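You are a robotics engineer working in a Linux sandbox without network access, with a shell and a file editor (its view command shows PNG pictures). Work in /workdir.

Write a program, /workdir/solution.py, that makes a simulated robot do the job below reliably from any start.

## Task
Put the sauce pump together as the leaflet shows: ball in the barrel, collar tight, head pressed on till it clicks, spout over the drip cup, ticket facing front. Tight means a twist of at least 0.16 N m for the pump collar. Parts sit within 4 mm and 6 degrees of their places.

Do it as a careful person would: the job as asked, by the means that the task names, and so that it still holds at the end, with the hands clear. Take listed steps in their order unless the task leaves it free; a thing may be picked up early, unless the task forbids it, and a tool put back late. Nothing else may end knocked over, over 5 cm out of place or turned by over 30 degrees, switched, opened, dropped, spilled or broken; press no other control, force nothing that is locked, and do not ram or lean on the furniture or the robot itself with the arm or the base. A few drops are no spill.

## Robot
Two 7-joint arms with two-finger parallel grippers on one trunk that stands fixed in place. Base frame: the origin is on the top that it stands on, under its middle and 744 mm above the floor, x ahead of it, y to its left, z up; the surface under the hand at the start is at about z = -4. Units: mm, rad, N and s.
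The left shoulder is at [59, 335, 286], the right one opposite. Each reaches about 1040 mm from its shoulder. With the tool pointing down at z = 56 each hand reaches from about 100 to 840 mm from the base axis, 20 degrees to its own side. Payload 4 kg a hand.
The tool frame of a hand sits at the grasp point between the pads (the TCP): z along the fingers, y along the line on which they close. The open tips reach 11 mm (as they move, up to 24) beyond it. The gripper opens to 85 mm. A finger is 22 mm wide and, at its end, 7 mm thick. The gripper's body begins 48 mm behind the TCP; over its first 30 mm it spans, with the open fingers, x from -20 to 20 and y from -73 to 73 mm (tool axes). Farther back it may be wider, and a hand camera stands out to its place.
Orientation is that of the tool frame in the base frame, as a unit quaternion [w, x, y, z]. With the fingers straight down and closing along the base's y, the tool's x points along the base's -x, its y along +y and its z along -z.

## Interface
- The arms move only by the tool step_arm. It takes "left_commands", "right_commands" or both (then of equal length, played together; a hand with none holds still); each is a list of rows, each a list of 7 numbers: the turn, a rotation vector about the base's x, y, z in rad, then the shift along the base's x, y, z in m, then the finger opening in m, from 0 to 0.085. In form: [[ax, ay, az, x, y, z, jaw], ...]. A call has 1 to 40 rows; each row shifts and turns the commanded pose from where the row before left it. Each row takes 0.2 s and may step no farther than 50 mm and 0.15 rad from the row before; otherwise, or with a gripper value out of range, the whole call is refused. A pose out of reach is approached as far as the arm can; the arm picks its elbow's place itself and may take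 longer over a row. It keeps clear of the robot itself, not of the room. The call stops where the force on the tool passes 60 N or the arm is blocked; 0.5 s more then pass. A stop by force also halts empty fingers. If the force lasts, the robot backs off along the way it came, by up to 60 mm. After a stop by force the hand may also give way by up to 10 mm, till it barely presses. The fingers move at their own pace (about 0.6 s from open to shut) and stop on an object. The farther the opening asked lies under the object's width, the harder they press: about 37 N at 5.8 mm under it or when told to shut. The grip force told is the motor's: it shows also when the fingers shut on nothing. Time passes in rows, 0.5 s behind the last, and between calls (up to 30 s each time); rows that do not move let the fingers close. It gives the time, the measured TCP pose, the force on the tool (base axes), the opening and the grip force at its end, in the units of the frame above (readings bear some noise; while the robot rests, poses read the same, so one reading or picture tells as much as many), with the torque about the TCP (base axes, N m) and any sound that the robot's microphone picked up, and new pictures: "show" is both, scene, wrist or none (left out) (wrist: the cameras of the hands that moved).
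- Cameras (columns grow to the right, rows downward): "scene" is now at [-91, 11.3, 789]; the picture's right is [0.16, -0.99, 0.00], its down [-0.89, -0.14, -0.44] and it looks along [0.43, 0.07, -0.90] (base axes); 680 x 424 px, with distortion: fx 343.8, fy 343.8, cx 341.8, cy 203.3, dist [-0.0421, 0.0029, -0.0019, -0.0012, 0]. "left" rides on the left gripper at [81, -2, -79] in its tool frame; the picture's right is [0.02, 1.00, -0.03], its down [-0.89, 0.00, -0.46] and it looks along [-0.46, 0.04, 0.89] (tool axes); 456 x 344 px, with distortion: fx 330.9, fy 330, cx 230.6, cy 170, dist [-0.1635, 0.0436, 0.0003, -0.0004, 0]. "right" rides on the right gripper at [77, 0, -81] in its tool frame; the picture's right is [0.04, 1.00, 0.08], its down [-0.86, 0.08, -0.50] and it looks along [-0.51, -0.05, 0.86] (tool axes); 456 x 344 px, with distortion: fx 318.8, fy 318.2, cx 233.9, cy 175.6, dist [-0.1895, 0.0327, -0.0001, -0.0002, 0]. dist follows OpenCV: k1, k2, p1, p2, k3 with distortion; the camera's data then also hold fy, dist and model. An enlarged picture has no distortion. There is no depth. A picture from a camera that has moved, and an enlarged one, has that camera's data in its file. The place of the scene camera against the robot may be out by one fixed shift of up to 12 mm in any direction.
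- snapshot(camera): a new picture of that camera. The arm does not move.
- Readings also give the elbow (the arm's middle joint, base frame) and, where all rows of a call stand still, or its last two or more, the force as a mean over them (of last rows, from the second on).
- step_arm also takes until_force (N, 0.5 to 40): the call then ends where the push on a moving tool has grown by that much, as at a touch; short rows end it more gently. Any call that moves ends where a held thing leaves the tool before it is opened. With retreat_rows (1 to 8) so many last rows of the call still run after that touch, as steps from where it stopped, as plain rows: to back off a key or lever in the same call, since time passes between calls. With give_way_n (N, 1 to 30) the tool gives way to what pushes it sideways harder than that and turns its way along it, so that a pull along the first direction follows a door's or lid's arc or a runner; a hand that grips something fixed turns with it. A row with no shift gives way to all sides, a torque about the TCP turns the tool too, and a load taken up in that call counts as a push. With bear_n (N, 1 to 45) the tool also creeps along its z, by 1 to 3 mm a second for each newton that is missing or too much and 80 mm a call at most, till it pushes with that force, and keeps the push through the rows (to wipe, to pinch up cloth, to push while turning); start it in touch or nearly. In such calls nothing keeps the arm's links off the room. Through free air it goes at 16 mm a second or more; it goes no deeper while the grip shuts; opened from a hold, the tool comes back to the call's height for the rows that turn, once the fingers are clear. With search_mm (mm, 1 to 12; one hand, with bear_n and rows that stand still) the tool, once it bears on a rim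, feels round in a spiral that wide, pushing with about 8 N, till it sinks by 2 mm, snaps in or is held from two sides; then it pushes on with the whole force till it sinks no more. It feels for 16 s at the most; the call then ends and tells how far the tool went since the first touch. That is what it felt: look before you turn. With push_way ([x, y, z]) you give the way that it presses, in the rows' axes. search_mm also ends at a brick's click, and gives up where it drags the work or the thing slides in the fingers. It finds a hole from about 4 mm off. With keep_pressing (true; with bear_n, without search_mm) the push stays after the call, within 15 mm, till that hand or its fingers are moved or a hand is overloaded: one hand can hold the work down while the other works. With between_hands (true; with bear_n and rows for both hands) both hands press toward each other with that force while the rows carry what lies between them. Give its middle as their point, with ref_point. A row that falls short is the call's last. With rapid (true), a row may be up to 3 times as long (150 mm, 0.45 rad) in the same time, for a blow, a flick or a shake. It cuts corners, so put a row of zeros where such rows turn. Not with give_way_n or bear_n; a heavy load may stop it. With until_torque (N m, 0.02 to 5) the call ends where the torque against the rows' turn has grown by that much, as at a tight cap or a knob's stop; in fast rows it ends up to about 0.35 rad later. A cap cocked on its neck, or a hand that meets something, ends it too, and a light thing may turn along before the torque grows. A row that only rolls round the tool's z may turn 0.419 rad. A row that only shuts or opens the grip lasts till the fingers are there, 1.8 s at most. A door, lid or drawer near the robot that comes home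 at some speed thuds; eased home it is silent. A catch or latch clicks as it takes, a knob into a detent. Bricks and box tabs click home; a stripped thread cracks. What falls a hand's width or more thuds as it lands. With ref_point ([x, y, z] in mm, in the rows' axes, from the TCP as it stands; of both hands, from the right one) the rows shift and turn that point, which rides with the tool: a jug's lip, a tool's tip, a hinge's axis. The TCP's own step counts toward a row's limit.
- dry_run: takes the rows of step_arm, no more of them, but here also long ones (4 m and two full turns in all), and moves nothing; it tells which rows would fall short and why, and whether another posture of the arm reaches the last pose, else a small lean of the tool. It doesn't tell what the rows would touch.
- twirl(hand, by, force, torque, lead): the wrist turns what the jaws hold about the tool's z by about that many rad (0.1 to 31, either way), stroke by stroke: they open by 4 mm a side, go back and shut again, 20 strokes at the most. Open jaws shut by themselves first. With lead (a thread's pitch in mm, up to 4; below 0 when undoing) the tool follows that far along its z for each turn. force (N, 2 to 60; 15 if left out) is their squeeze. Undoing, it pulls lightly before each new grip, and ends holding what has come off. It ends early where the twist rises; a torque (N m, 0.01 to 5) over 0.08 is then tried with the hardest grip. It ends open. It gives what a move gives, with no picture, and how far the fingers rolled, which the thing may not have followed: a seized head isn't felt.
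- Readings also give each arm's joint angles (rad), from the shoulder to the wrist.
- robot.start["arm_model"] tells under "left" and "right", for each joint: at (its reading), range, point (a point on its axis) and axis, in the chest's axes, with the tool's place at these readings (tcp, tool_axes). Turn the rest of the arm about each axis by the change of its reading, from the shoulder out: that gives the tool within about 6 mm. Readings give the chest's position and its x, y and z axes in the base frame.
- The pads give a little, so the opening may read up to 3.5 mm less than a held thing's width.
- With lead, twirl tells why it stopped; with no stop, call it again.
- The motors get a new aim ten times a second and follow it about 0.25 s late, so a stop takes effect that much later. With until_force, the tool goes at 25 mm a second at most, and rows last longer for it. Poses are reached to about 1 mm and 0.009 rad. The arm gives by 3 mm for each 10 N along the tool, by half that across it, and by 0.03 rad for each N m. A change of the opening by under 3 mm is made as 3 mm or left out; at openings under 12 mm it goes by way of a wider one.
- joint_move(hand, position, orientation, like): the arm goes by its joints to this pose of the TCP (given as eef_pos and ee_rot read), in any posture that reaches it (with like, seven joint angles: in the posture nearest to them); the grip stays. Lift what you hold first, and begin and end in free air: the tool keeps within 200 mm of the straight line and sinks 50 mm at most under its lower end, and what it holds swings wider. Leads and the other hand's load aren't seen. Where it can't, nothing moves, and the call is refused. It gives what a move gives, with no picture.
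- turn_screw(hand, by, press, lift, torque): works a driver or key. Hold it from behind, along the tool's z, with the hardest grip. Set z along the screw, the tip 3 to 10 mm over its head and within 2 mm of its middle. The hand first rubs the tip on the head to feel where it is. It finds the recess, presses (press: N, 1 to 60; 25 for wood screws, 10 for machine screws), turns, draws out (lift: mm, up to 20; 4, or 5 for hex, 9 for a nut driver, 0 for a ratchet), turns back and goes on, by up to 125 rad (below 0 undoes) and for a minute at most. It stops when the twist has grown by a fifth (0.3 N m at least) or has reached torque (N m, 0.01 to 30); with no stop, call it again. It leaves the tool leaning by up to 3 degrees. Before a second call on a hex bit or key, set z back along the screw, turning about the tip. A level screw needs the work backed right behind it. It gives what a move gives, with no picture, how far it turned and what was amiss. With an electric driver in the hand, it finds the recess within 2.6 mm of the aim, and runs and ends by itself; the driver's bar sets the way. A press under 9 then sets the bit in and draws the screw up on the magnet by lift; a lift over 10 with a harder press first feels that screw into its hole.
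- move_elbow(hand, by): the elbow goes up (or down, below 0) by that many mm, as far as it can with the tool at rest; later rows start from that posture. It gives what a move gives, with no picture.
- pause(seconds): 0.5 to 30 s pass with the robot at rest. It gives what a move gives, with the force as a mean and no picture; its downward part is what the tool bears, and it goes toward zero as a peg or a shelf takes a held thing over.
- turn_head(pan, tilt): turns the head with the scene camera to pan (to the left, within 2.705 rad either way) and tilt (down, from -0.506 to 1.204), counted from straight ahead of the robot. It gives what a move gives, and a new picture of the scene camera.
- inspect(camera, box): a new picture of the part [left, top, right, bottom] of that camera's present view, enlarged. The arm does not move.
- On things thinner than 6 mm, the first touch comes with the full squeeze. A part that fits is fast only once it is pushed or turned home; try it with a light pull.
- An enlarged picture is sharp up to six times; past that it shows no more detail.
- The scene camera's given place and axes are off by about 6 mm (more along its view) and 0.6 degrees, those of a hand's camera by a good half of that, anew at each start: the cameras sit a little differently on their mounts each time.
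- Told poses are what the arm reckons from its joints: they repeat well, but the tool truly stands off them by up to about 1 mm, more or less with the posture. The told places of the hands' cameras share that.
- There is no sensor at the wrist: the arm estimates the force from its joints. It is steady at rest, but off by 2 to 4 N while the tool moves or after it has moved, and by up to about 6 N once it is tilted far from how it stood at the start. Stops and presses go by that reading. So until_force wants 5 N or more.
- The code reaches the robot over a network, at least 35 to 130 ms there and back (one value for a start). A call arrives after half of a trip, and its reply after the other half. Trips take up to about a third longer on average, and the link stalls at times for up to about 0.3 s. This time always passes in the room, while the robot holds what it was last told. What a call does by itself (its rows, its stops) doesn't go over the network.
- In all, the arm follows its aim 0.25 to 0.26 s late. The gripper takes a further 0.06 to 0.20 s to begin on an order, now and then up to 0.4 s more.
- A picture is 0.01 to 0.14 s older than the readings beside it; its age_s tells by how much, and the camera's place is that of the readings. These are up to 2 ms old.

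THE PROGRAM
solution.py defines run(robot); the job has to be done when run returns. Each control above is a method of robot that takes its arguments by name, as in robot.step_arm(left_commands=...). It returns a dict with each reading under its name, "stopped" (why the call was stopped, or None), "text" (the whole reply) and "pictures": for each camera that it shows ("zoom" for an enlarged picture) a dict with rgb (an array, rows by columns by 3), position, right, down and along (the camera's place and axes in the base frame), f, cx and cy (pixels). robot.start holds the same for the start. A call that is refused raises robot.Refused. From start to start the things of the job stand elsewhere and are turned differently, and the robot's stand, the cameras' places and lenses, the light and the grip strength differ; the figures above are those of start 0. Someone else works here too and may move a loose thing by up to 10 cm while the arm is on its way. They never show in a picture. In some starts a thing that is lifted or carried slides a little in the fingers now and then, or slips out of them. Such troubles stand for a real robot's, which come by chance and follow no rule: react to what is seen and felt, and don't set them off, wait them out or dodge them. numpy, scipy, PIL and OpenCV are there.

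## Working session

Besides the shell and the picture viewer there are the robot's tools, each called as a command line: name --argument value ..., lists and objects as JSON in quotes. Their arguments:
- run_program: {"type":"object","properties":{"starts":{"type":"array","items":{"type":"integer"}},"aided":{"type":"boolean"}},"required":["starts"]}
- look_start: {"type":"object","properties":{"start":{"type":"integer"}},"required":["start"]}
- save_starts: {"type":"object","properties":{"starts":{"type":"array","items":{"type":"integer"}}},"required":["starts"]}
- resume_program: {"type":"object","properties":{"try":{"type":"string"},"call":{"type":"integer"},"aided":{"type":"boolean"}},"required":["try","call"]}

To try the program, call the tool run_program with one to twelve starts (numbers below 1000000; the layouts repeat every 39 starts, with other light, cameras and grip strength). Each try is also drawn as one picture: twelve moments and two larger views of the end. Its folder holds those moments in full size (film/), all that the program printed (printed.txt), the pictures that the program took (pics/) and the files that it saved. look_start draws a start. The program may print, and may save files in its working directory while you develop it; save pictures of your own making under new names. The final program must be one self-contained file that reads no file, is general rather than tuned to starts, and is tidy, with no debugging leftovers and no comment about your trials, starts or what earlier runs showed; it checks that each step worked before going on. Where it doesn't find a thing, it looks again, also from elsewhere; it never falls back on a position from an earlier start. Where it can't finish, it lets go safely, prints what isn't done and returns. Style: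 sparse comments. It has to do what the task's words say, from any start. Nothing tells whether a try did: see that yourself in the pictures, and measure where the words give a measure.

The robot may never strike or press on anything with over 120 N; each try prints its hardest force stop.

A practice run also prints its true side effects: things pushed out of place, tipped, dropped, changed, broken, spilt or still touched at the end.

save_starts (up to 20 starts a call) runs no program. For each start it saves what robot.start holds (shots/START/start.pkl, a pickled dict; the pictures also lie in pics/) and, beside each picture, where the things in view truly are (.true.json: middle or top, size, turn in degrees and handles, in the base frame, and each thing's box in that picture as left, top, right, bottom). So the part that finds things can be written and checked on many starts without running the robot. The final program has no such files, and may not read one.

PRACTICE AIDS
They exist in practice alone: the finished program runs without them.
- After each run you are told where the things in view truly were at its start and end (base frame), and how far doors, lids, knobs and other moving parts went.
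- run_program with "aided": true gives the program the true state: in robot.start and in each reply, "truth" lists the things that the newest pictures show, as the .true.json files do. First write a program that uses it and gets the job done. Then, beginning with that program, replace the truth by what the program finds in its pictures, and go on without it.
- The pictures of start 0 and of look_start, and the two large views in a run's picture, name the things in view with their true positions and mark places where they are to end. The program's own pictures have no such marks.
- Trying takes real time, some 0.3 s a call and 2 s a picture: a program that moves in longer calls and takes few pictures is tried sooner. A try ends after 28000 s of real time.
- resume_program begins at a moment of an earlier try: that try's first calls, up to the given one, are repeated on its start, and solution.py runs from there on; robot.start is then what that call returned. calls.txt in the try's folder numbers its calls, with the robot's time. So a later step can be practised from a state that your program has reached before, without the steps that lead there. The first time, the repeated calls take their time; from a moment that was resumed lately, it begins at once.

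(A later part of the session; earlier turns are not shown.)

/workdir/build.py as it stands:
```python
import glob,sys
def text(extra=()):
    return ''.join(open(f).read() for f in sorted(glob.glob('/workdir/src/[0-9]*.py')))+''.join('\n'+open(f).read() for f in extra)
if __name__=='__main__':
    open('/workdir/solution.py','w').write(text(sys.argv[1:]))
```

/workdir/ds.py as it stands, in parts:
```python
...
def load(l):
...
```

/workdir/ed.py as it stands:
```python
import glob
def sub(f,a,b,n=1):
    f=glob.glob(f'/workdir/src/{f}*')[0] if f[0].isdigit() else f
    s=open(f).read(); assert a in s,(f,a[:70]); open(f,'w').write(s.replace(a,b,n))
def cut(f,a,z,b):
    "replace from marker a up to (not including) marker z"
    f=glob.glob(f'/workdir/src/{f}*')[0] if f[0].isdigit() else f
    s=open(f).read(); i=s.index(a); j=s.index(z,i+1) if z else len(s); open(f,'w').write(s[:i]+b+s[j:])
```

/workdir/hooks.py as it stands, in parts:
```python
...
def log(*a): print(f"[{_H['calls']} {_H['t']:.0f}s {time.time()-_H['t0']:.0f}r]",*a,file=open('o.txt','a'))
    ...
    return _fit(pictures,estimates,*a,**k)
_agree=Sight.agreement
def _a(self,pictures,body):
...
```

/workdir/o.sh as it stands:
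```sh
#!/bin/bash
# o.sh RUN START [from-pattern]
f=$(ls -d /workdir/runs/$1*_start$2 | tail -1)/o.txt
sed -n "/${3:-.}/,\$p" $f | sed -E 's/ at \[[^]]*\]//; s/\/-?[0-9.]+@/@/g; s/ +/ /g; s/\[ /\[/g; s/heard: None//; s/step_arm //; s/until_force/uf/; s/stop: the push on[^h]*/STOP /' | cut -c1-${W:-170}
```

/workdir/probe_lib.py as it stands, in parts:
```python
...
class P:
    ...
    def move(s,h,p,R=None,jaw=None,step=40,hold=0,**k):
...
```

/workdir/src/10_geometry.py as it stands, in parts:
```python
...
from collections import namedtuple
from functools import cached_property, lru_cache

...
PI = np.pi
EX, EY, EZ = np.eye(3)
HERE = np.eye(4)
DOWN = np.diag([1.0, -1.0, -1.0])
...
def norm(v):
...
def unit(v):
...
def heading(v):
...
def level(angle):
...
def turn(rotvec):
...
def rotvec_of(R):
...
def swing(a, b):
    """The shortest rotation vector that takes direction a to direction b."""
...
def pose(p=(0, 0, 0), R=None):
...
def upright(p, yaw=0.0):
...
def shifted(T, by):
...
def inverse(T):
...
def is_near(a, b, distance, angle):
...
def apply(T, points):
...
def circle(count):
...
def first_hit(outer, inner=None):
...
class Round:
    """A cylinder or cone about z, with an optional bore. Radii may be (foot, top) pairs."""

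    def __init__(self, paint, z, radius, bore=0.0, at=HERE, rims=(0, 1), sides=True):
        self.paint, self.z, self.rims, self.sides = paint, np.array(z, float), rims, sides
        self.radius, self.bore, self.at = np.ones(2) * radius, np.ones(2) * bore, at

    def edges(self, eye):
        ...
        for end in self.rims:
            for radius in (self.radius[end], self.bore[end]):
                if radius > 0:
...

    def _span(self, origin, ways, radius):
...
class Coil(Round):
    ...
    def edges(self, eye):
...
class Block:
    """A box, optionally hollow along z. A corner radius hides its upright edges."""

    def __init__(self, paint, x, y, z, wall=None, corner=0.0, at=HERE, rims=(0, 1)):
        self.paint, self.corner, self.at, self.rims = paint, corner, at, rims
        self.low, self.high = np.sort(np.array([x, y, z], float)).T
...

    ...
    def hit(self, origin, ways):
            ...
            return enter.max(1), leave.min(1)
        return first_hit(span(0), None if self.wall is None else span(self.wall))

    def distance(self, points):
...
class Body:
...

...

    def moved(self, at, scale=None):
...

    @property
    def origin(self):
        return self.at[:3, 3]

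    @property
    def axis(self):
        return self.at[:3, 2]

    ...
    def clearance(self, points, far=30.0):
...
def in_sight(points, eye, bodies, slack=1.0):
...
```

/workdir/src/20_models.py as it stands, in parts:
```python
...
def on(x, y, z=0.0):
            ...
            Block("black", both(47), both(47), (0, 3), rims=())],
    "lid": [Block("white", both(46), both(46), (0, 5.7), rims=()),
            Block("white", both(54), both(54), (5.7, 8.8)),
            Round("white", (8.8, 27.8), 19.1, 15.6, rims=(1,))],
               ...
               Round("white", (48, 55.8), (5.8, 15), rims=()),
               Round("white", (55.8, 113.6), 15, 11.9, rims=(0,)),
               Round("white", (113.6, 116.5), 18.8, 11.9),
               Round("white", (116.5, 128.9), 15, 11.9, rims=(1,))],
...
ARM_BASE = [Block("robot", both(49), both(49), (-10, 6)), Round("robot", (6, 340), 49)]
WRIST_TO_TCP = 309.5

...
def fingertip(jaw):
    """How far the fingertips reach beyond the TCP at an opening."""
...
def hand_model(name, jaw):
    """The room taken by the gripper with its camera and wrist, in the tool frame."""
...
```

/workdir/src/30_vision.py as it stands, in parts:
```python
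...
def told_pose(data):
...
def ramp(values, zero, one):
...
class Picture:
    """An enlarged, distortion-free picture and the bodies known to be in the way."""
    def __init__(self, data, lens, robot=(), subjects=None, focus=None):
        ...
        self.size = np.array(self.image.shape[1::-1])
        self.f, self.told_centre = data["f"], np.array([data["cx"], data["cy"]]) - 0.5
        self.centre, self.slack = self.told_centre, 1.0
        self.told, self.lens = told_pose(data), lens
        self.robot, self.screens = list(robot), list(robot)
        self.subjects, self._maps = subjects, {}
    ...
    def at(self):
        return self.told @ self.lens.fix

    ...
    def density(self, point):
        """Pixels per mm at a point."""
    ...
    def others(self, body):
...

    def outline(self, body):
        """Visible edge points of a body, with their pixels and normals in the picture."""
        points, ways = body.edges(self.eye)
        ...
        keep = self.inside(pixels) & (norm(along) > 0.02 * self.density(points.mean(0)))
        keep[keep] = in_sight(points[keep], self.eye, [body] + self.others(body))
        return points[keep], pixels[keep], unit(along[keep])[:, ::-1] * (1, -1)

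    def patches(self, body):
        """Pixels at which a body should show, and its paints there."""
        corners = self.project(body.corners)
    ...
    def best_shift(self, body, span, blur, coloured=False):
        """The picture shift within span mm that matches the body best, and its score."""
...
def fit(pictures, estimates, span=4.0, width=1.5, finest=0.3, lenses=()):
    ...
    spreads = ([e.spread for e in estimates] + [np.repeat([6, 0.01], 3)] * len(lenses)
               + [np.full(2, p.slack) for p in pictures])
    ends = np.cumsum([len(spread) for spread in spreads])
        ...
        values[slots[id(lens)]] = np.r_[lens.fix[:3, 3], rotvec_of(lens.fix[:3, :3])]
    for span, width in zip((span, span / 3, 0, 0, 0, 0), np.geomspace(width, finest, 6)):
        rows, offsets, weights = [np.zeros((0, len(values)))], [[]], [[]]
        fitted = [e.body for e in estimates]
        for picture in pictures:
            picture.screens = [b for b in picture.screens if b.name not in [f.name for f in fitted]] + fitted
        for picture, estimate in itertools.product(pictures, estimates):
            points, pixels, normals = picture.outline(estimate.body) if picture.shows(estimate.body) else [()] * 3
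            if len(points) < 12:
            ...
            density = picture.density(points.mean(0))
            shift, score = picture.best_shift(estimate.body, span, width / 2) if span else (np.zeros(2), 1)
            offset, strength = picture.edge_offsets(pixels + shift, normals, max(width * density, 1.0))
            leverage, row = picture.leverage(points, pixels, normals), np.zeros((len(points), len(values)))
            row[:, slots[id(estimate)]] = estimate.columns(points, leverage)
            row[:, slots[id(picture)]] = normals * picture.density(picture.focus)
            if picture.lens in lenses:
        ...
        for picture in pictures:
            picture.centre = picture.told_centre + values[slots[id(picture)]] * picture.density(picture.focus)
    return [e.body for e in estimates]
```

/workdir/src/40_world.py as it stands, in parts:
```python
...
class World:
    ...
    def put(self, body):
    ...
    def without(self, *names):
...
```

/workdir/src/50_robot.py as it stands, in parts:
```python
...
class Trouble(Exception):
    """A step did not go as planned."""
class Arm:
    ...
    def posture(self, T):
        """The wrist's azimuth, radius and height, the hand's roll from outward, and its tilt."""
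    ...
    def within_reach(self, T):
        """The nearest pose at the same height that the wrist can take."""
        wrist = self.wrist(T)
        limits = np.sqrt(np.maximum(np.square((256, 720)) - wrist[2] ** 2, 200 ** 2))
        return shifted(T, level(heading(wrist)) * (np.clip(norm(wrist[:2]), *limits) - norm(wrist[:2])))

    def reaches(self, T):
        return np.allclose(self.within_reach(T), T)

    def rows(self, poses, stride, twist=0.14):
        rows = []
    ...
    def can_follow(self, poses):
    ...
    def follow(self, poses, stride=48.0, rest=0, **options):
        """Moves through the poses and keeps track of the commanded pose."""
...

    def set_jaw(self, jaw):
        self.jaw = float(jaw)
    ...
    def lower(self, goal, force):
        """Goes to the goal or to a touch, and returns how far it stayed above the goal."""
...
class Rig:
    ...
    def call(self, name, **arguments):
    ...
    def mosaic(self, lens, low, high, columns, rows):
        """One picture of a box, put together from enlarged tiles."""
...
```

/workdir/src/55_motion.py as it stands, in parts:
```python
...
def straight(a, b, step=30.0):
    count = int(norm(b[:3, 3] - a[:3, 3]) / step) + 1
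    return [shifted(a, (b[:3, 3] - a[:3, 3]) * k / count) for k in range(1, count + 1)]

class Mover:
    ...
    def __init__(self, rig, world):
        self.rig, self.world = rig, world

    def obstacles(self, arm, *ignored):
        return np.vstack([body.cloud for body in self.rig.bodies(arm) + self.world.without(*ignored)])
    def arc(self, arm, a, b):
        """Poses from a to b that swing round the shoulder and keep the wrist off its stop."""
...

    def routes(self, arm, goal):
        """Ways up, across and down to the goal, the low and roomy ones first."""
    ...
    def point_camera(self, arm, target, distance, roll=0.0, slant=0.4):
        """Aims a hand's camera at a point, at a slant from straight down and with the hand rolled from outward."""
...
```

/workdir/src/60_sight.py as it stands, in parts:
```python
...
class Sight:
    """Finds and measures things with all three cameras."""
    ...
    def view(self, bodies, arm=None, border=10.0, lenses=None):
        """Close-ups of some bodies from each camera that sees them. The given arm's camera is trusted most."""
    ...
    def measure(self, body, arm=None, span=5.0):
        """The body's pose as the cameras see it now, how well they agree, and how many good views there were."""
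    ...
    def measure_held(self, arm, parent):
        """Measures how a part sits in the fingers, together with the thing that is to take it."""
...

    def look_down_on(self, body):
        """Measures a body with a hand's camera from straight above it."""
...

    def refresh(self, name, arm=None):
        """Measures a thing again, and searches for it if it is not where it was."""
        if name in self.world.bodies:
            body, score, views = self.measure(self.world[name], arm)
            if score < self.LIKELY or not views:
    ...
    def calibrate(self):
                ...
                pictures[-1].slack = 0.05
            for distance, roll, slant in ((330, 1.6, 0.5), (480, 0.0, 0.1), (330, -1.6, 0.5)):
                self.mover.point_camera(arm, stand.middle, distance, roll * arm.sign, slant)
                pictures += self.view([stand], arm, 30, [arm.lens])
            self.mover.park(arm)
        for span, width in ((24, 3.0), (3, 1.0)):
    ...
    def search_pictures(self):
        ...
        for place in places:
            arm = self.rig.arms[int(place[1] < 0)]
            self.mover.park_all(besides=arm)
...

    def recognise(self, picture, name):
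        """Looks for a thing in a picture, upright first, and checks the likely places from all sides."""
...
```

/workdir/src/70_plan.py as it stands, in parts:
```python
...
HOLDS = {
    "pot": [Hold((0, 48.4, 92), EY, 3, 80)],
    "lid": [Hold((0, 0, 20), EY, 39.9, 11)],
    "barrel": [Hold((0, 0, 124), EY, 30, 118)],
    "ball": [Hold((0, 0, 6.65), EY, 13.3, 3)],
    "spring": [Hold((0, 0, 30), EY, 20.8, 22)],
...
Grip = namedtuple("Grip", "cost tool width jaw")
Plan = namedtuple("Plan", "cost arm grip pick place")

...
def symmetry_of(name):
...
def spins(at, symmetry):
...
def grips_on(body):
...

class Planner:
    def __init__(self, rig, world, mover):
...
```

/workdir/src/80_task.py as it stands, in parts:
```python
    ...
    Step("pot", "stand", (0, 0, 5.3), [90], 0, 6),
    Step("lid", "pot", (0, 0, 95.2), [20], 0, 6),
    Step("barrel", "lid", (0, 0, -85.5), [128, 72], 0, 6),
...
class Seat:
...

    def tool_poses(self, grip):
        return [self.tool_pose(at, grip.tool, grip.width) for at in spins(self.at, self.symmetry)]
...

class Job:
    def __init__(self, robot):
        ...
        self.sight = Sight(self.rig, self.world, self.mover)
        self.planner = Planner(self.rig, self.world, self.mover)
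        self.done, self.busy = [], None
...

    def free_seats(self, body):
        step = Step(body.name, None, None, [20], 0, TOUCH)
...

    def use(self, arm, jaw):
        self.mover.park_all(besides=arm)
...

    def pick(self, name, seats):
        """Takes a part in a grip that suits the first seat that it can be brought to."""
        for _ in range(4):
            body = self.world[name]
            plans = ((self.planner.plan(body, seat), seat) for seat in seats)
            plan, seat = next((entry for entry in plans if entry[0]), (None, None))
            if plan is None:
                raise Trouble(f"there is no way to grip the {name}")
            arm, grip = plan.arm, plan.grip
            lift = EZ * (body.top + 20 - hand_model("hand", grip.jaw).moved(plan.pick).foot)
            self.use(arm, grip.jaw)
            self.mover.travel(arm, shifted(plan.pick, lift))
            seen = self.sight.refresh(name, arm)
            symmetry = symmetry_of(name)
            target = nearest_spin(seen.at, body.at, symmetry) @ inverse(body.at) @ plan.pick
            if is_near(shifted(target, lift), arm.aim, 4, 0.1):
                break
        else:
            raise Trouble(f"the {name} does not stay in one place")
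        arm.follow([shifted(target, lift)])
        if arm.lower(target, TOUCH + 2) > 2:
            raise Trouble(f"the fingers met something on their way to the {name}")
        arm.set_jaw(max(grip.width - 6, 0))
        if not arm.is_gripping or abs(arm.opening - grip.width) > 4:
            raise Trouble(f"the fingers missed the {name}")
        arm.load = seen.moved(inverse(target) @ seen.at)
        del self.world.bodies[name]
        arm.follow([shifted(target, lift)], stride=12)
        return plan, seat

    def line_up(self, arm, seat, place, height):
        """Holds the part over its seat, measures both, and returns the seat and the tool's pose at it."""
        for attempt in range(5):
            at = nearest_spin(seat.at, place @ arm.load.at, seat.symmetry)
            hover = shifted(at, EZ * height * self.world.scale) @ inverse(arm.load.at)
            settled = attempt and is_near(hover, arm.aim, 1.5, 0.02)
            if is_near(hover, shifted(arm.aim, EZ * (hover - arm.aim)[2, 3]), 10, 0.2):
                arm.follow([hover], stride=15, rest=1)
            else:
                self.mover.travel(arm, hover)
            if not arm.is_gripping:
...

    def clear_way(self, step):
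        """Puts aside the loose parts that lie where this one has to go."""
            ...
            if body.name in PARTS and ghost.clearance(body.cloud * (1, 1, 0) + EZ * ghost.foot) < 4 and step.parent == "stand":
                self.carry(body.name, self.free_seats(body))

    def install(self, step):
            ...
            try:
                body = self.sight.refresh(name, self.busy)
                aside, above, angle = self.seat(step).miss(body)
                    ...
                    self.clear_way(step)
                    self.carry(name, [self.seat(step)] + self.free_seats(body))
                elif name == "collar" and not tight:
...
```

View /workdir/v/a.png

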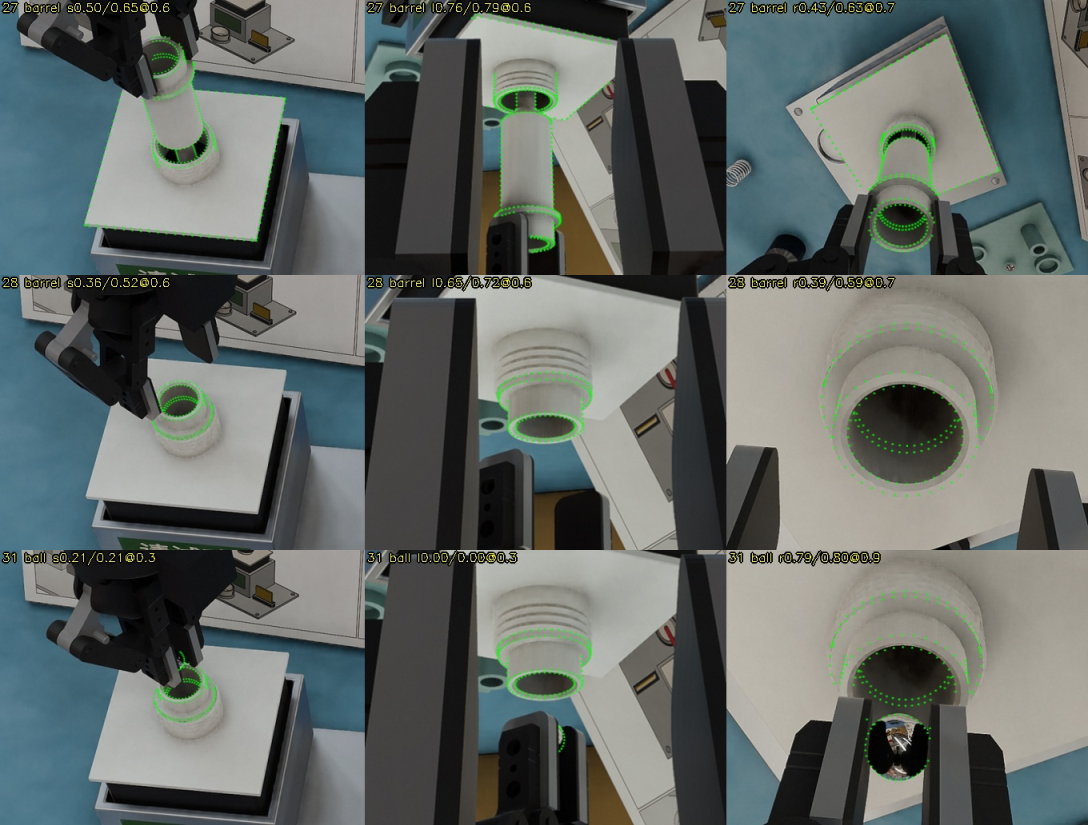

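```bash
cd /workdir && python3 - <<'E'
from ed import *
sub('10','''rims=(0, 1), sides=True):
        self.paint, self.z, self.rims, self.sides = paint, np.array(z, float), rims, sides''','''rims=(0, 1), sides=True, mouth=True):
        self.paint, self.z, self.rims, self.sides, self.mouth = paint, np.array(z, float), rims, sides, mouth''')
sub('10','for radius in (self.radius[end], self.bore[end]):','for radius in (self.radius[end], self.bore[end] * self.mouth):')
sub('10','''    """A box, optionally hollow along z. A corner radius hides its upright edges."""

    def __init__(self, paint, x, y, z, wall=None, corner=0.0, at=HERE, rims=(0, 1)):
''','''    """A box, optionally hollow or bored along z. A corner radius hides its upright edges."""

    def __init__(self, paint, x, y, z, wall=None, bore=0.0, corner=0.0, at=HERE, rims=(0, 1)):
        self.bore = Round(paint, z, bore) if bore else None
''')
sub('10','''        return first_hit(span(0), None if self.wall is None else span(self.wall))
''','''        if self.bore:
            return first_hit(span(0), self.bore.span(origin, ways, self.bore.radius))
        return first_hit(span(0), None if self.wall is None else span(self.wall))
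''')
sub('10','_span(','span(',9)
sub('20','(0, 5.7), rims=()),','(0, 5.7), bore=15.6, rims=()),')
sub('20','(5.7, 8.8)),','(5.7, 8.8), bore=15.6),')
sub('20','15, 11.9, rims=(0,)),','15, 11.9, rims=(0,), mouth=False),')
sub('20','18.8, 11.9),','18.8, 11.9, mouth=False),')
sub('50','''    def reaches(self, T):
        return np.allclose(self.within_reach(T), T)
''','''    def bend(self, T):
        """The angle between forearm and tool, with the elbow up."""
        wrist = self.wrist(T)
        span = norm(wrist)
        pitch = np.arcsin(wrist[2] / span) - np.arccos((FOREARM ** 2 + span ** 2 - UPPER_ARM ** 2) / (2 * FOREARM * span))
        return np.arccos((np.cos(pitch) * level(heading(wrist)) + np.sin(pitch) * EZ) @ T[:3, 2])

    def reaches(self, T):
        wrist = self.wrist(T)
        return REACH[0] < norm(wrist) < REACH[1] and norm(wrist[:2]) > 200 and 0.15 < self.bend(T) < 1.97
''')
sub('50','np.square((256, 720))','np.square(REACH)')
sub('20','WRIST_TO_TCP = 309.5','UPPER_ARM, FOREARM, WRIST_TO_TCP = 421.0, 314.0, 309.5\nREACH = 256, 720')
cut('55','    def routes(',None,'''    def routes(self, arm, goal, jaw):
        """Ways to the goal as (up, across and down), the low and roomy ones first."""
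        points, start = self.obstacles(arm), arm.aim

        def room(poses, opening, least=-np.inf):
            result = self.ROOM
            for T, rider in itertools.product(poses, [hand_model("hand", opening)] + ([arm.load] if arm.load else [])):
                body = rider.moved(T @ rider.at)
                result = min(result, body.clearance(points), body.foot - self.world.table)
                if result < least:
                    break
            return result

        def leg(end, height, opening):
            least = min(room([end], opening) - 1.5, 12)
            for way in (EZ, end[:3, 2] / end[2, 2]):
                poses = [arm.within_reach(T) for T in straight(end, shifted(end, way * (height - end[2, 3])))]
                if room(poses, opening, least) >= least:
                    return [end] + poses

        narrow = []
        for height in max(start[2, 3], goal[2, 3]) + np.array([0, 15, 40, 70, 110, 150, 200, 260, 330]):
            up, down = leg(start, height, arm.opening), leg(goal, height, jaw)
            if up and down:
                across = self.arc(arm, up[-1], down[-1])
                width, route = room(up[-1:] + across, max(arm.opening, jaw), 5), (up[1:], across + down[-2::-1])
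                if width >= self.ROOM:
                    yield route
                elif width >= 5:
                    narrow.append((width, route))
        yield from (route for _, route in sorted(narrow, key=lambda entry: -entry[0]))

    def travel(self, arm, goal, jaw=None):
        """Takes a hand to a pose. A new opening is set on the way, where there is room for it."""
        jaw = arm.jaw if jaw is None else jaw
        if is_near(arm.aim, goal, 3, 0.03) and jaw == arm.jaw:
            return
        for up, onward in itertools.islice(self.routes(arm, goal, jaw), 4):
            route = up + onward
            if arm.can_follow(route[::-len(route) // 20][::-1]):
                if jaw != arm.jaw:
                    arm.move(up)
                    arm.set_jaw(jaw)
                    route = onward
                return arm.move(route)
        raise Trouble(f"there is no clear way for the {arm.side} hand")

    def park(self, arm):
        """Puts a hand aside, from where its camera watches the stand."""
        place = np.array([230.0, 600 * arm.sign, 350])
        out = heading(place - (self.world["stand"].origin if "stand" in self.world.bodies else (350, 0, 0)))
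        self.travel(arm, pose(place, turn(level(out + PI / 2) * 0.5) @ turn(EZ * out) @ DOWN), 85.0)

    def park_all(self, besides=None):
        for arm in sorted(self.rig.arms, key=lambda arm: -abs(arm.aim[1, 3])):
            if arm is not besides:
                self.park(arm)

    def bring(self, arm, goal, jaw=None):
        """Travels with the other hand out of the way. A goal that can't be reached is avoided from then on."""
        self.park_all(besides=arm)
        self.busy = arm
        try:
            self.travel(arm, goal, jaw)
        except Trouble:
            self.failures.append((arm, goal))
            raise

    def effort(self, arm, T):
        """How awkward a pose is for an arm."""
        roll, stretch = abs(arm.posture(T)[3]), norm(arm.wrist(T))
        if roll > 2.7 or T[2, 2] > -0.5 or not (arm.reaches(T) and arm.reaches(shifted(T, 50 * EZ))):
            return np.inf
        cost = 6 * ramp(roll, 1.5, 2.7) ** 2 + 3 * ramp(stretch, 640, 720) ** 2 + 3 * ramp(stretch, 330, 256) ** 2
        cost += sum(10 * ramp(np.abs(T - F)[:3, :3].max(), 0.9, 0) for other, F in self.failures
                    if other is arm and norm((T - F)[:2, 3]) < 50)
        return cost + 0.1 * roll + 0.2 * np.abs(T - arm.aim)[:3, :3].max() + 0.001 * norm((T - arm.aim)[:3, 3])

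    def crowding(self, T, jaw, ignored):
        """How near a hand at a pose comes to other things, and how much they block its camera."""
        hand, bodies = hand_model("hand", jaw).moved(T), self.world.without(*ignored)
        points = np.vstack([body.cloud for body in bodies])
        room = hand.clearance(points[points[:, 2] > hand.foot - 0.3])
        room = min([room] + [hand.clearance(body.cloud) - 10 for body in self.rig.fixtures])
        if room < 1.5 or hand.foot < self.world.table + 1:
            return np.inf
        tips = hand.point(circle(8) * 10 + EZ * fingertip(jaw))
        hidden = ~in_sight(tips, hand.point((80, 0, -80)) + 30 * EZ, bodies, 15)
        return 14 * ramp(room, 16, 1.5) ** 2 + 3 * hidden.mean()

    def best_pose(self, options, jaw, ignored=(), limit=np.inf):
        """The cheapest of some (arm, tool pose) pairs, as (cost, arm, pose)."""
        best = limit, None, None
        for effort, arm, T in sorted(((self.effort(*option), *option) for option in options), key=lambda entry: entry[0]):
            if effort >= best[0]:
                break
            cost = effort + self.crowding(T, jaw, ignored)
            if cost < best[0]:
                best = cost, arm, T
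        return best

    def visit(self, options, jaw, ignored=(), lift=0.0):
        """Brings a hand over the best of some (arm, tool pose) pairs, and returns that pair."""
        for _ in range(4):
            _, arm, T = self.best_pose(options, jaw, ignored)
            if arm is None:
                break
            try:
                self.bring(arm, shifted(T, lift * EZ), jaw)
                return arm, T
            except Trouble:
                options = [option for option in options if option[1] is not T]
        raise Trouble("neither hand can get there")


''')
sub('55','''        self.rig, self.world = rig, world
''','''        self.rig, self.world = rig, world
        self.busy, self.failures = None, []
''')
sub('55','''    count = int(norm(b[:3, 3] - a[:3, 3]) / step) + 1
''','''    count = int(norm(b[:3, 3] - a[:3, 3]) / step + 0.99)
''')
sub('50','''    def set_jaw(''','''    def move(self, poses, stride=48.0):
        """Moves through free air."""
        stopped = self.follow(poses, stride, rest=1)["stopped"] if poses else None
        if stopped or poses and not is_near(self.at, poses[-1], 4, 0.04):
            raise Trouble(f"the {self.side} hand did not arrive ({stopped or 'out of reach'})")

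    def set_jaw(''')
sub('50','''    def rows(self''','''    def gaze(self, target, distance, roll, slant):
        """The tool pose that aims the camera at a point, rolled from outward and slanted from straight down."""
        R = turn(EZ * (heading(target - self.shoulder) + roll)) @ turn(EY * slant) @ DOWN
        R = R @ turn(swing(self.mount[:3, 2], EZ))
        camera = pose(R=R) @ self.mount @ self.lens.fix
        return pose(target - camera[:3, 3] - distance * camera[:3, 2], R)

    def rows(self''')
cut('70','class Planner:',None,'''def plan_transfer(mover, body, seat):
    """The best way to take a body from where it lies to a seat, if there is one."""
    best = Plan(np.inf, None, None, None)
    stances = spins(body.at, symmetry_of(body.name) if abs(body.axis[2]) > 0.9 else 1)
    for grip, arm in itertools.product(grips_on(body), mover.rig.arms):
        budget = best.cost - grip.cost
        if budget <= 0:
            break
        first, _, pick = mover.best_pose([(arm, at @ grip.tool) for at in stances], grip.jaw, [body.name], budget)
        if pick is not None:
            second, _, place = mover.best_pose(seat.options(arm, grip.tool, grip.width), grip.jaw, [body.name], budget - first)
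            if place is not None:
                best = Plan(grip.cost + first + second, arm, grip, pick)
    return best if best.arm else None


''')
sub('70','"cost arm grip pick place"','"cost arm grip pick"')
cut('60','    def look_down_on','    def refresh','''    def point_camera(self, target, distance, slant):
        rolls = np.linspace(-2.4, 2.4, 9)
        options = [(arm, arm.gaze(target, distance, roll, slant)) for arm in self.rig.arms for roll in rolls]
        return self.mover.visit(options, 85.0)[0]

    def look_down_on(self, body):
        return self.measure(body, self.point_camera(body.middle, 290, 0.0))

''')
cut('60','            for distance, roll, slant in','            self.mover.park(arm)','''            for distance, roll, slant in ((330, 1.6, 0.5), (480, 0.0, 0.15), (330, -1.6, 0.5)):
                with suppress(Trouble):
                    self.mover.travel(arm, arm.within_reach(arm.gaze(stand.middle, distance, roll * arm.sign, slant)))
                    pictures += self.view([stand], arm, 30, [arm.lens])
''')
sub('10','from functools','from contextlib import suppress\nfrom functools')
cut('60','''            arm = self.rig.arms[int(place[1] < 0)]''','    def recognise','''            with suppress(Trouble):
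                lens = self.point_camera(place, 430, 0.1 if place is well else 0.35).lens
                yield Picture(self.rig.mosaic(lens, np.zeros(2), 1.0 * lens.size, 2, 2), lens, self.rig.bodies())

''')
cut('80','    def tool_poses','class Job','''    def options(self, arm, tool, jaw):
        poses = [at @ tool for at in spins(self.at, self.symmetry)]
        rise = (self.tool_pose(self.at, tool, jaw) - poses[0])[:3, 3]
        return [(arm, shifted(T, rise)) for T in poses]

    def miss(self, body):
        """How far a body's top is off sideways and upward, and by what angle it is turned."""
        error = inverse(nearest_spin(self.at, body.at, self.symmetry)) @ body.at
        top = EZ * body.height
        offset = apply(error, top) - top
        return norm(offset[:2]), offset[2], norm(rotvec_of(error[:3, :3]))


''')
sub('10','''    @property
    def foot(self):''','''    @property
    def height(self):
        return self.hull[:, 2].max() * self.scale

    @property
    def foot(self):''')
cut('80','        self.planner = ','    def free_seats','''        self.done = []

    def seat(self, step):
        parent, place = self.world[step.parent], np.multiply(step.place, self.world.scale)
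        origin, yaw = apply(parent.at, (*place[:2], parent.height)) + EZ * (place[2] - parent.height), parent.yaw
        if step.part == "head":
            yaw = heading(origin - self.seat(STEPS[PARTS.index("cup")]).at[:3, 3])
        rim = parent.top if step.parent == "barrel" else self.world.table
        return Seat(step, upright(origin, yaw), symmetry_of(step.part), rim)

''')
cut('80','    def use(','    def clear_way','''    def pick(self, name, seats):
        """Takes a part in a grip that suits the first of the seats that it can be brought to."""
        for _ in range(4):
            body = self.world[name]
            plan = next(filter(None, (plan_transfer(self.mover, body, seat) for seat in seats)), None)
            if plan is None:
                raise Trouble(f"there is no way to grip the {name}")
            arm, grip = plan.arm, plan.grip
            lift = EZ * (body.top + 20 - hand_model("hand", grip.jaw).moved(plan.pick).foot)
            self.mover.bring(arm, shifted(plan.pick, lift), grip.jaw)
            seen = self.sight.refresh(name)
            target = nearest_spin(seen.at, body.at, symmetry_of(name)) @ inverse(body.at) @ plan.pick
            if is_near(shifted(target, lift), arm.aim, 5, 0.1):
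                break
        else:
            raise Trouble(f"the {name} does not stay in one place")
        arm.move([shifted(target, lift)])
        if arm.lower(target, TOUCH + 2) > 2:
            raise Trouble(f"the fingers met something on their way to the {name}")
        arm.set_jaw(max(grip.width - 6, 0))
        if not arm.is_gripping or abs(arm.opening - grip.width) > 4:
            arm.set_jaw(grip.jaw)
            raise Trouble(f"the fingers missed the {name}")
        arm.load = seen.moved(inverse(target) @ seen.at)
        del self.world.bodies[name]
        arm.move([shifted(target, lift)], stride=12)
        return arm

    def line_up(self, arm, seat, T, height):
        """Holds the part over its seat, measures both, and returns the seat and the tool's pose at it."""
        for attempt in range(5):
            at = nearest_spin(seat.at, T @ arm.load.at, seat.symmetry)
            hover = shifted(at, EZ * height * self.world.scale) @ inverse(arm.load.at)
            settled = attempt and is_near(hover, arm.aim, 2, 0.02)
            if is_near(hover, shifted(arm.aim, EZ * (hover - arm.aim)[2, 3]), 10, 0.2):
                arm.move([hover], stride=15)
            else:
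                self.mover.bring(arm, hover)
            if not arm.is_gripping:
                raise Trouble(f"the {arm.load.name} slipped out")
            if settled:
                return seat, seat.tool_pose(at, inverse(arm.load.at), arm.opening)
            self.sight.measure_held(arm, seat.step.parent)
            seat = self.seat(seat.step) if seat.step.parent else seat
        raise Trouble(f"the {arm.load.name} does not line up")

    def insert(self, arm, seat, T):
        """Lowers the held part into a seat. Returns whether it has yet to fall the rest of the way."""
        step = seat.step
        for attempt in range(3):
            for height in step.hovers[-1:] if attempt else step.hovers:
                seat, T = self.line_up(arm, seat, T, height)
            falls = seat.miss(arm.load.moved(T @ arm.load.at))[1] > 1
            bottom = T if falls else shifted(T, -4 * EZ)
            arm.lower(bottom, TOUCH)
            if attempt and (arm.at - T)[2, 3] > step.rests + 2:
                arm.follow([], rest=2, bear_n=8, search_mm=3, push_way=[0, 0, -1])
                arm.lower(shifted(arm.aim, EZ * (bottom - arm.aim)[2, 3]), TOUCH)
            if (arm.at - T)[2, 3] <= step.rests + 2:
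                if step.push > TOUCH:
                    arm.lower(shifted(arm.aim, EZ * (bottom - arm.aim)[2, 3]), step.push)
                return falls
            arm.move([shifted(arm.aim, 8 * EZ)])
        raise Trouble(f"the {step.part} does not go in")

    def deliver(self, arm, seats):
        """Puts the held part into the first of the seats that the hand can bring it to."""
        for seat, gap in itertools.product(seats, (14, 6)):
            jaw = max(arm.opening + gap, 12.5)
            T = self.mover.best_pose(seat.options(arm, inverse(arm.load.at), arm.opening), jaw)[2]
            if T is not None:
                falls = self.insert(arm, seat, T)
                body = self.let_go(arm, jaw)
                if falls:
                    self.world.put(body.moved(nearest_spin(seat.at, body.at, 0)))
                return
        raise Trouble(f"there is no way to put the {arm.load.name} down")

    def let_go(self, arm, jaw):
        body, arm.load = arm.held, None
        self.world.put(body)
        arm.set_jaw(jaw)
        arm.move([shifted(arm.aim, EZ * max(body.top + 20 - arm.bodies()[0].foot, 20))], stride=15)
        return body

    def from_above(self, point, opening, jaw, ignored, lift):
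        """Brings a hand straight over a point. Returns it and the pose that puts its fingertips there."""
        poses = [at @ pose(EZ * fingertip(opening), DOWN) for at in spins(pose(point), 0)]
        return self.mover.visit(list(itertools.product(self.rig.arms, poses)), jaw, ignored, lift)

    def tighten(self):
        collar, hold = self.world["collar"], HOLDS["collar"][0]
        point = np.r_[self.world["lid"].point((0, 0, 27.8))[:2], collar.point(EZ * hold.floor)[2]]
        width = hold.width * collar.scale
        arm, T = self.from_above(point, width, width + 14, ["collar", "plunger"], 35)
        if arm.lower(T, TOUCH + 2) > 2:
            raise Trouble("the fingers met something on their way to the collar")
        reply = self.rig.call("twirl", hand=arm.side, by=20, force=25, torque=0.4, lead=4)
        arm.aim, arm.samples, arm.jaw = arm.at, 1, min(arm.opening, 85.0)
        arm.move([shifted(arm.aim, 40 * EZ)], stride=15)
        return "rose to the torque" in reply["text"]

    def press(self, name):
        """Presses a part home from the top with shut fingertips."""
        body = self.world[name]
        arm, T = self.from_above(body.origin + body.axis * body.height, 0, 0, [name], 20)
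        arm.lower(shifted(T, -3 * EZ), TOUCH)
        for force in (20, 32, 45):
            if arm.follow([], rest=8, bear_n=force).get("heard"):
                break
        arm.move([shifted(T, 25 * EZ)], stride=15)
        arm.set_jaw(60)

''')
sub('80','self.carry(body.name, self.free_seats(body))','seats = self.free_seats(body)\n                self.deliver(self.pick(body.name, seats), seats)')
sub('80','self.carry(name, [self.seat(step)] + self.free_seats(body))','seats = [self.seat(step)] + self.free_seats(body)\n                    self.deliver(self.pick(name, seats), seats)')
sub('80','refresh(name, self.busy)','refresh(name)')
sub('60','def refresh(self, name, arm=None):','def refresh(self, name):')
sub('60','self.measure(self.world[name], arm)','self.measure(self.world[name], self.mover.busy)')
sub('hooks.py','_agree=Sight.agreement','''_plan=plan_transfer
def plan_transfer(mover,body,seat):
    t=time.time(); p=_plan(mover,body,seat)
    log('plan',body.name,'->',seat.step.parent,f'{time.time()-t:.1f}r',*((p.arm.side,f'cost {p.cost:.1f} grip {p.grip.cost:.1f} tilt {np.degrees(np.arccos(-p.pick[2,2])):.0f} roll {p.arm.posture(p.pick)[3]:.1f}') if p else ('NONE',)))
    return p
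_agree=Sight.agreement''')
sub('o.sh','s/stop: the push on[^h]*/STOP /','s/stop: stopped in row [0-9]+ .[a-z]+ hand.: the force on the tool changed by as m?u?c?h?/TOUCH/')
E
python3 build.py hooks.py && python3 -c "import solution"
```

```text
(no output)
```

run_program --starts '[0]' --aided true

```text
start 0: the program crashed; ended at 148 s after 161 calls; force stops 0; side effects: pump lid is still touched; picture: runs/021_start0/film.png
truly, at the start (base frame, mm): square sauce pot middle [421.0, 352.0, 45.0], turned -25.0 degrees; sauce pot lid middle [225.0, 323.0, 10.0], turned -176.0 degrees; pump barrel middle [436.0, -41.0, 64.0], turned -121.0 degrees; valve ball middle [370.0, -92.0, 8.0], turned 73.0 degrees; pump spring middle [150.0, 214.0, 13.0], turned -60.0 degrees; pump plunger middle [396.0, -234.0, 29.0], turned -157.0 degrees; drip cup middle [205.0, -68.0, 8.0], turned -104.0 degrees; oyster sauce ticket middle [314.0, 524.0, 23.0], turned 71.0 degrees; pump collar middle [106.0, 84.0, 11.0], turned -159.0 degrees; pump head middle [284.0, -221.0, 9.0], turned -71.0 degrees; tasting cups carton middle [714.0, 575.0, 92.0], turned -100.0 degrees; ticket rest middle [314.0, 524.0, 3.0], turned -109.0 degrees; draining board middle [376.0, -82.0, 17.0], turned -90.0 degrees; leaflet middle [600.0, 99.0, 132.0], turned -100.0 degrees; child shirts carton middle [613.0, 958.0, 91.0], turned -97.0 degrees
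truly, at the end (base frame, mm): square sauce pot middle [370.0, 167.0, 51.0], turned -96.0 degrees; sauce pot lid middle [386.0, 181.0, 137.0], turned 175.0 degrees; pump spring middle [150.0, 214.0, 13.0], turned -60.0 degrees; drip cup middle [205.0, -68.0, 8.0], turned -104.0 degrees; oyster sauce ticket middle [314.0, 524.0, 23.0], turned 71.0 degrees; pump collar middle [106.0, 84.0, 11.0], turned -159.0 degrees; pump head middle [284.0, -221.0, 9.0], turned -71.0 degrees; leaflet middle [600.0, 99.0, 132.0], turned -100.0 degrees; draining board middle [376.0, -82.0, 17.0], turned -90.0 degrees; ticket rest middle [314.0, 524.0, 3.0], turned -109.0 degrees
Traceback (most recent call last):
  File "solution.py", line 1780, in run
    Job(robot).run()
    ~~~~~~~~~~~~~~^^
  File "solution.py", line 1775, in run
    self.install(step)
    ~~~~~~~~~~~~^^^^^^
  File "solution.py", line 1759, in install
    self.deliver(self.pick(name, seats), seats)
    ~~~~~~~~~~~~^^^^^^^^^^^^^^^^^^^^^^^^^^^^^^^
  File "solution.py", line 1699, in deliver
    falls = self.insert(arm, seat, T)
  File "solution.py", line 1679, in insert
    seat, T = self.line_up(arm, seat, T, height)
              ~~~~~~~~~~~~^^^^^^^^^^^^^^^^^^^^^^
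  File "solution.py", line 1672, in line_up
    raise Trouble(f"the {arm.load.name} does not line up")
<run_path>.Trouble: the lid does not line up
```

```bash
cd /workdir && ./o.sh 021 0 "plan ball"
```

```text
(no output)
```

```bash
cd /workdir && ./o.sh 021 0 "plan lid"; python3 mv.py 21:0:21,22
```

```text
[124 110s 157r] plan lid -> pot 0.0r right cost 3.1 grip 0.0 tilt 0 roll -1.2
[135 132s 175r] m19 lid 0.77 s0.74@0.6 l0.78@0.8 r0.77@0.9 tilt 0.1 err [-0.1 0.3 0.2]
[137 136s 177r] right {'uf': 8.0} pos [225.2, 323.0, 30.0] F [-1.0, 0.4, -1.4] open 53.2 stop: 
[144 142s 187r] m20 lid 0.61 s0.42@0.6 l0.53@0.7 r0.74@0.9 tilt 0.4 err [-0.2 0.1 0.1]
[148 143s 191r] m21 lid 0.58 s0.43@0.6 l0.48@0.7 r0.71@0.9 tilt 0.3 err [0.4 0.4 1.1]
[152 145s 194r] m22 lid 0.68 s0.56@0.6 l0.70@0.7 r0.73@0.9 tilt 0.6 err [-0.8 0.4 -0.6]
[156 146s 198r] m23 lid 0.70 s0.71@0.7 l0.68@0.8 r0.70@0.9 tilt 0.6 err [-2.7 0.4 -2.7]
[161 148s 202r] m24 lid 0.69 s0.69@0.7 l0.67@0.7 r0.69@0.9 tilt 0.2 err [-2.5 0.2 -2.5]
[161 148s 202r] TROUBLE the lid does not line up
```

View /workdir/v/a.png

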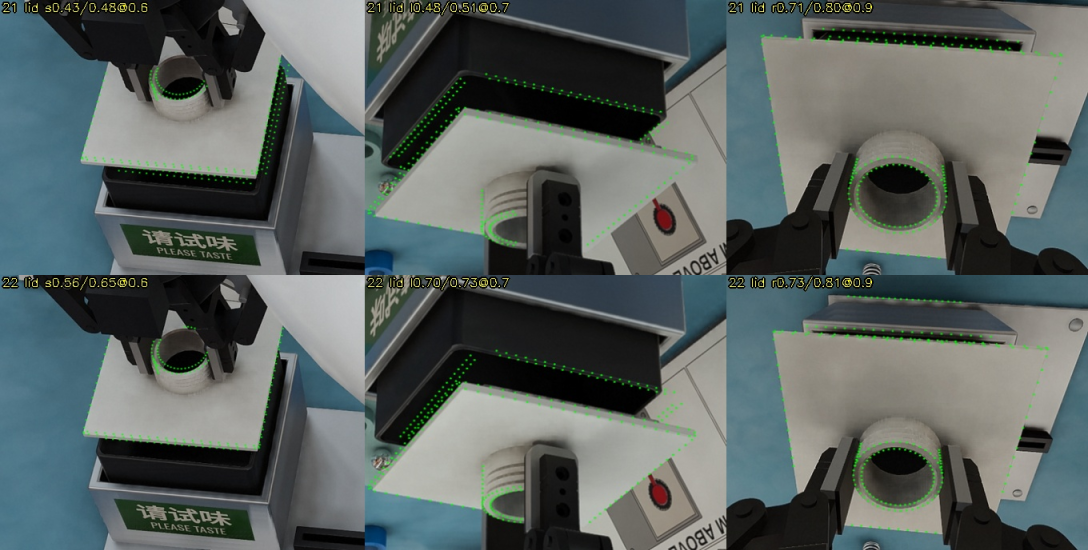

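```bash
cd /workdir && python3 - <<'E'
from ed import *
cut('30','        self.f, self.told_centre','        self.robot, self.screens','''        self.f, self.centre = data["f"], np.array([data["cx"], data["cy"]]) - 0.5
        self.told, self.lens = told_pose(data), lens
        self.offset, self.slack = np.zeros(3), 1.0
''')
sub('30','return self.told @ self.lens.fix','return shifted(self.told @ self.lens.fix, self.offset)')
sub('30','''        keep[keep] = in_sight(points[keep], self.eye, [body] + self.others(body))
''','''        keep[keep] = in_sight(points[keep], self.eye, [body] + self.others(body))
        aside = berth * unit(np.cross(ways, points - self.eye))
        for beside in (points + aside, points - aside) if berth else ():
            keep[keep] = in_sight(beside[keep], self.eye, self.others(body), 8)
''')
sub('30','''    def outline(self, body):
        """Visible edge points of a body, with their pixels and normals in the picture."""''','''    def outline(self, body, berth=0.0):
        """Visible edge points of a body, berth mm clear of what stands before it, with pixels and normals."""''')
sub('30','np.full(2, p.slack)','np.full(3, p.slack)')
sub('30','''    for span, width in zip(''','''    for picture in pictures:
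        values[slots[id(picture)]] = picture.offset
    for span, width in zip(''')
sub('30','picture.outline(estimate.body) if','picture.outline(estimate.body, 1.5 * width) if')
sub('30','''            shift, score = picture.best_shift(estimate.body, span, width / 2) if span else (np.zeros(2), 1)
''','''            loose = span and estimate.spread[:3].max() > 1 or span and lenses
            shift, score = picture.best_shift(estimate.body, span, width / 2) if loose else (np.zeros(2), 1)
''')
sub('30','= normals * picture.density(picture.focus)','= -leverage')
cut('30','            picture.centre = picture.told_centre','    return [e.body','''            picture.offset = values[slots[id(picture)]].copy()
''')
sub('40','picture.centre = picture.told_centre','picture.offset = np.zeros(3)')
sub('80','95.2), [20]','95.2), [25]')
E
python3 build.py hooks.py && python3 -c "import solution"
```

```text
(no output)
```

run_program --starts '[0]' --aided true

```text
start 0: the program crashed; ended at 209 s after 213 calls; force stops 0; side effects: none; picture: runs/022_start0/film.png
truly, at the start (base frame, mm): square sauce pot middle [421.0, 352.0, 45.0], turned -25.0 degrees; sauce pot lid middle [225.0, 323.0, 10.0], turned -176.0 degrees; pump barrel middle [436.0, -41.0, 64.0], turned -121.0 degrees; valve ball middle [370.0, -92.0, 8.0], turned 73.0 degrees; pump spring middle [150.0, 214.0, 13.0], turned -60.0 degrees; pump plunger middle [396.0, -234.0, 29.0], turned -157.0 degrees; drip cup middle [205.0, -68.0, 8.0], turned -104.0 degrees; oyster sauce ticket middle [314.0, 524.0, 23.0], turned 71.0 degrees; pump collar middle [106.0, 84.0, 11.0], turned -159.0 degrees; pump head middle [284.0, -221.0, 9.0], turned -71.0 degrees; tasting cups carton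 middle [714.0, 575.0, 92.0], turned -100.0 degrees; ticket rest middle [314.0, 524.0, 3.0], turned -109.0 degrees; draining board middle [376.0, -82.0, 17.0], turned -90.0 degrees; leaflet middle [600.0, 99.0, 132.0], turned -100.0 degrees; child shirts carton middle [613.0, 958.0, 91.0], turned -97.0 degrees
truly, at the end (base frame, mm): square sauce pot middle [370.0, 167.0, 51.0], turned -96.0 degrees; sauce pot lid middle [371.0, 168.0, 109.0], turned 174.0 degrees; pump barrel middle [371.0, 168.0, 75.0], turned -111.0 degrees; valve ball middle [372.0, 169.0, 77.0], turned 82.0 degrees; pump spring middle [150.0, 214.0, 13.0], turned -60.0 degrees; pump plunger middle [396.0, -234.0, 29.0], turned -157.0 degrees; drip cup middle [205.0, -68.0, 8.0], turned -104.0 degrees; oyster sauce ticket middle [314.0, 524.0, 23.0], turned 71.0 degrees; pump collar middle [106.0, 84.0, 11.0], turned -159.0 degrees; pump head middle [284.0, -221.0, 9.0], turned -71.0 degrees; leaflet middle [600.0, 99.0, 132.0], turned -100.0 degrees; draining board middle [376.0, -82.0, 17.0], turned -90.0 degrees; ticket rest middle [314.0, 524.0, 3.0], turned -109.0 degrees
Traceback (most recent call last):
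  File "solution.py", line 1786, in run
    Job(robot).run()
    ~~~~~~~~~~~~~~^^
  File "solution.py", line 1781, in run
    self.install(step)
    ~~~~~~~~~~~~^^^^^^
  File "solution.py", line 1765, in install
    self.deliver(self.pick(name, seats), seats)
                 ~~~~~~~~~^^^^^^^^^^^^^
  File "solution.py", line 1640, in pick
    raise Trouble(f"there is no way to grip the {name}")
<run_path>.Trouble: there is no way to grip the ball
```

```bash
cd /workdir && ./o.sh 022 0 "plan lid"
```

```text
[124 113s 154r] plan lid -> pot 0.0r right cost 3.1 grip 0.0 tilt 0 roll -1.2
[135 136s 171r] m19 lid 0.77 s0.76@0.6 l0.79@0.8 r0.76@0.9 tilt 0.1 err [-0.1 0.1 0.4]
[137 139s 173r] right {'uf': 8.0} pos [226.1, 323.7, 30.1] F [0.3, 0.6, 0.0] open 53.2 stop: 
[144 146s 181r] m20 lid 0.74 s0.79@0.6 l0.78@0.7 r0.70@0.9 tilt 0.2 err [-0.3 -0.3 0.6]
[146 149s 185r] right {'uf': 6.0} pos [372.1, 168.1, 128.9] F [-0.6, -0.1, -0.5] open 39.1 TOUCH 
[151 152s 189r] m21 lid 0.78 s0.80@0.9 l0.83@0.9 r0.70@0.9 tilt 0.1 err [-0.5 0.7 0.1]
[151 152s 189r] miss lid 1.2 0.5 0.1
[152 152s 189r] m22 barrel 0.63 l0.63@0.1 tilt 0.8 err [-1.3 -0.6 -0.4]
[159 158s 195r] m23 barrel 0.69 s0.70@0.9 l0.82@0.9 r0.62@1.0 tilt 0.1 err [-0.9 -0.6 0.5]
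[159 158s 195r] miss barrel 219.1 -10.5 0.1
[159 158s 195r] plan barrel -> lid 0.0r right cost 0.6 grip 0.0 tilt 0 roll 0.1
[165 162s 199r] m24 barrel 0.65 s0.60@0.8 l0.81@0.9 r0.59@1.0 tilt 0.1 err [-0.6 -0.3 0.6]
[167 165s 201r] right {'uf': 8.0} pos [436.0, -40.4, 139.5] F [-0.7, -0.5, -0.2] open 43.1 stop: 
[174 172s 211r] m25 barrel 0.59 s0.59@0.7 l0.77@0.7 r0.47@0.8 tilt 0.3 err [-0.6 -0.3 0.9]
[179 175s 216r] m26 barrel 0.55 s0.54@0.6 l0.67@0.6 r0.48@0.8 tilt 0.3 err [-1.3 0.5 -0.1]
[181 181s 223r] right {'uf': 6.0} pos [371.4, 168.7, 150.0] F [-1.3, 0.5, -0.7] open 28.3 TOUCH 
[186 183s 226r] m27 barrel 0.48 s0.49@0.6 l0.58@0.6 r0.42@0.7 tilt 0.6 err [-0.4 0.2 -0.6]
[186 183s 226r] miss barrel 0.8 -0.5 0.6
[188 183s 228r] m28 ball 0.67 s0.77@1.0 l0.44@0.6 tilt 0.0 err [-1.1 0.3 -1. ]
[188 183s 228r] miss ball 260.0 -68.6 0.0
[188 183s 228r] plan ball -> barrel 0.1r right cost 0.8 grip 0.0 tilt 0 roll -0.7
[195 190s 233r] m29 ball 0.75 s0.76@1.0 l0.66@0.6 r0.75@1.0 tilt 0.0 err [-1.6 0.8 -1.9]
[197 193s 236r] right {'uf': 8.0} pos [368.7, -90.7, 25.8] F [-0.8, -0.5, -1.7] open 26.8 stop: 
[204 199s 244r] m30 ball 0.73 s0.48@0.8 l0.00@0.0 r0.82@1.0 tilt 0.1 err [-1. 0. 0.2]
[206 202s 247r] right {'uf': 6.0} pos [370.7, 168.5, 163.0] F [-0.2, -1.1, -1.3] open 13.1 stop: 
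[213 209s 253r] m31 ball 0.87 r0.87@1.0 tilt 0.0 err [-1.1 -0.3 5.5]
[213 209s 253r] miss ball 0.5 6.7 0.0
[213 209s 267r] plan ball -> barrel 13.8r NONE
[213 209s 280r] plan ball -> None 13.5r NONE
[213 209s 294r] plan ball -> None 13.4r NONE
[213 209s 307r] plan ball -> None 13.4r NONE
[213 209s 319r] plan ball -> None 12.2r NONE
[213 209s 332r] plan ball -> None 12.2r NONE
[213 209s 344r] plan ball -> None 12.4r NONE
[213 209s 357r] plan ball -> None 12.6r NONE
[213 209s 369r] plan ball -> None 12.8r NONE
[213 209s 383r] plan ball -> None 13.4r NONE
[213 209s 395r] plan ball -> None 12.7r NONE
[213 209s 395r] TROUBLE there is no way to grip the ball
```

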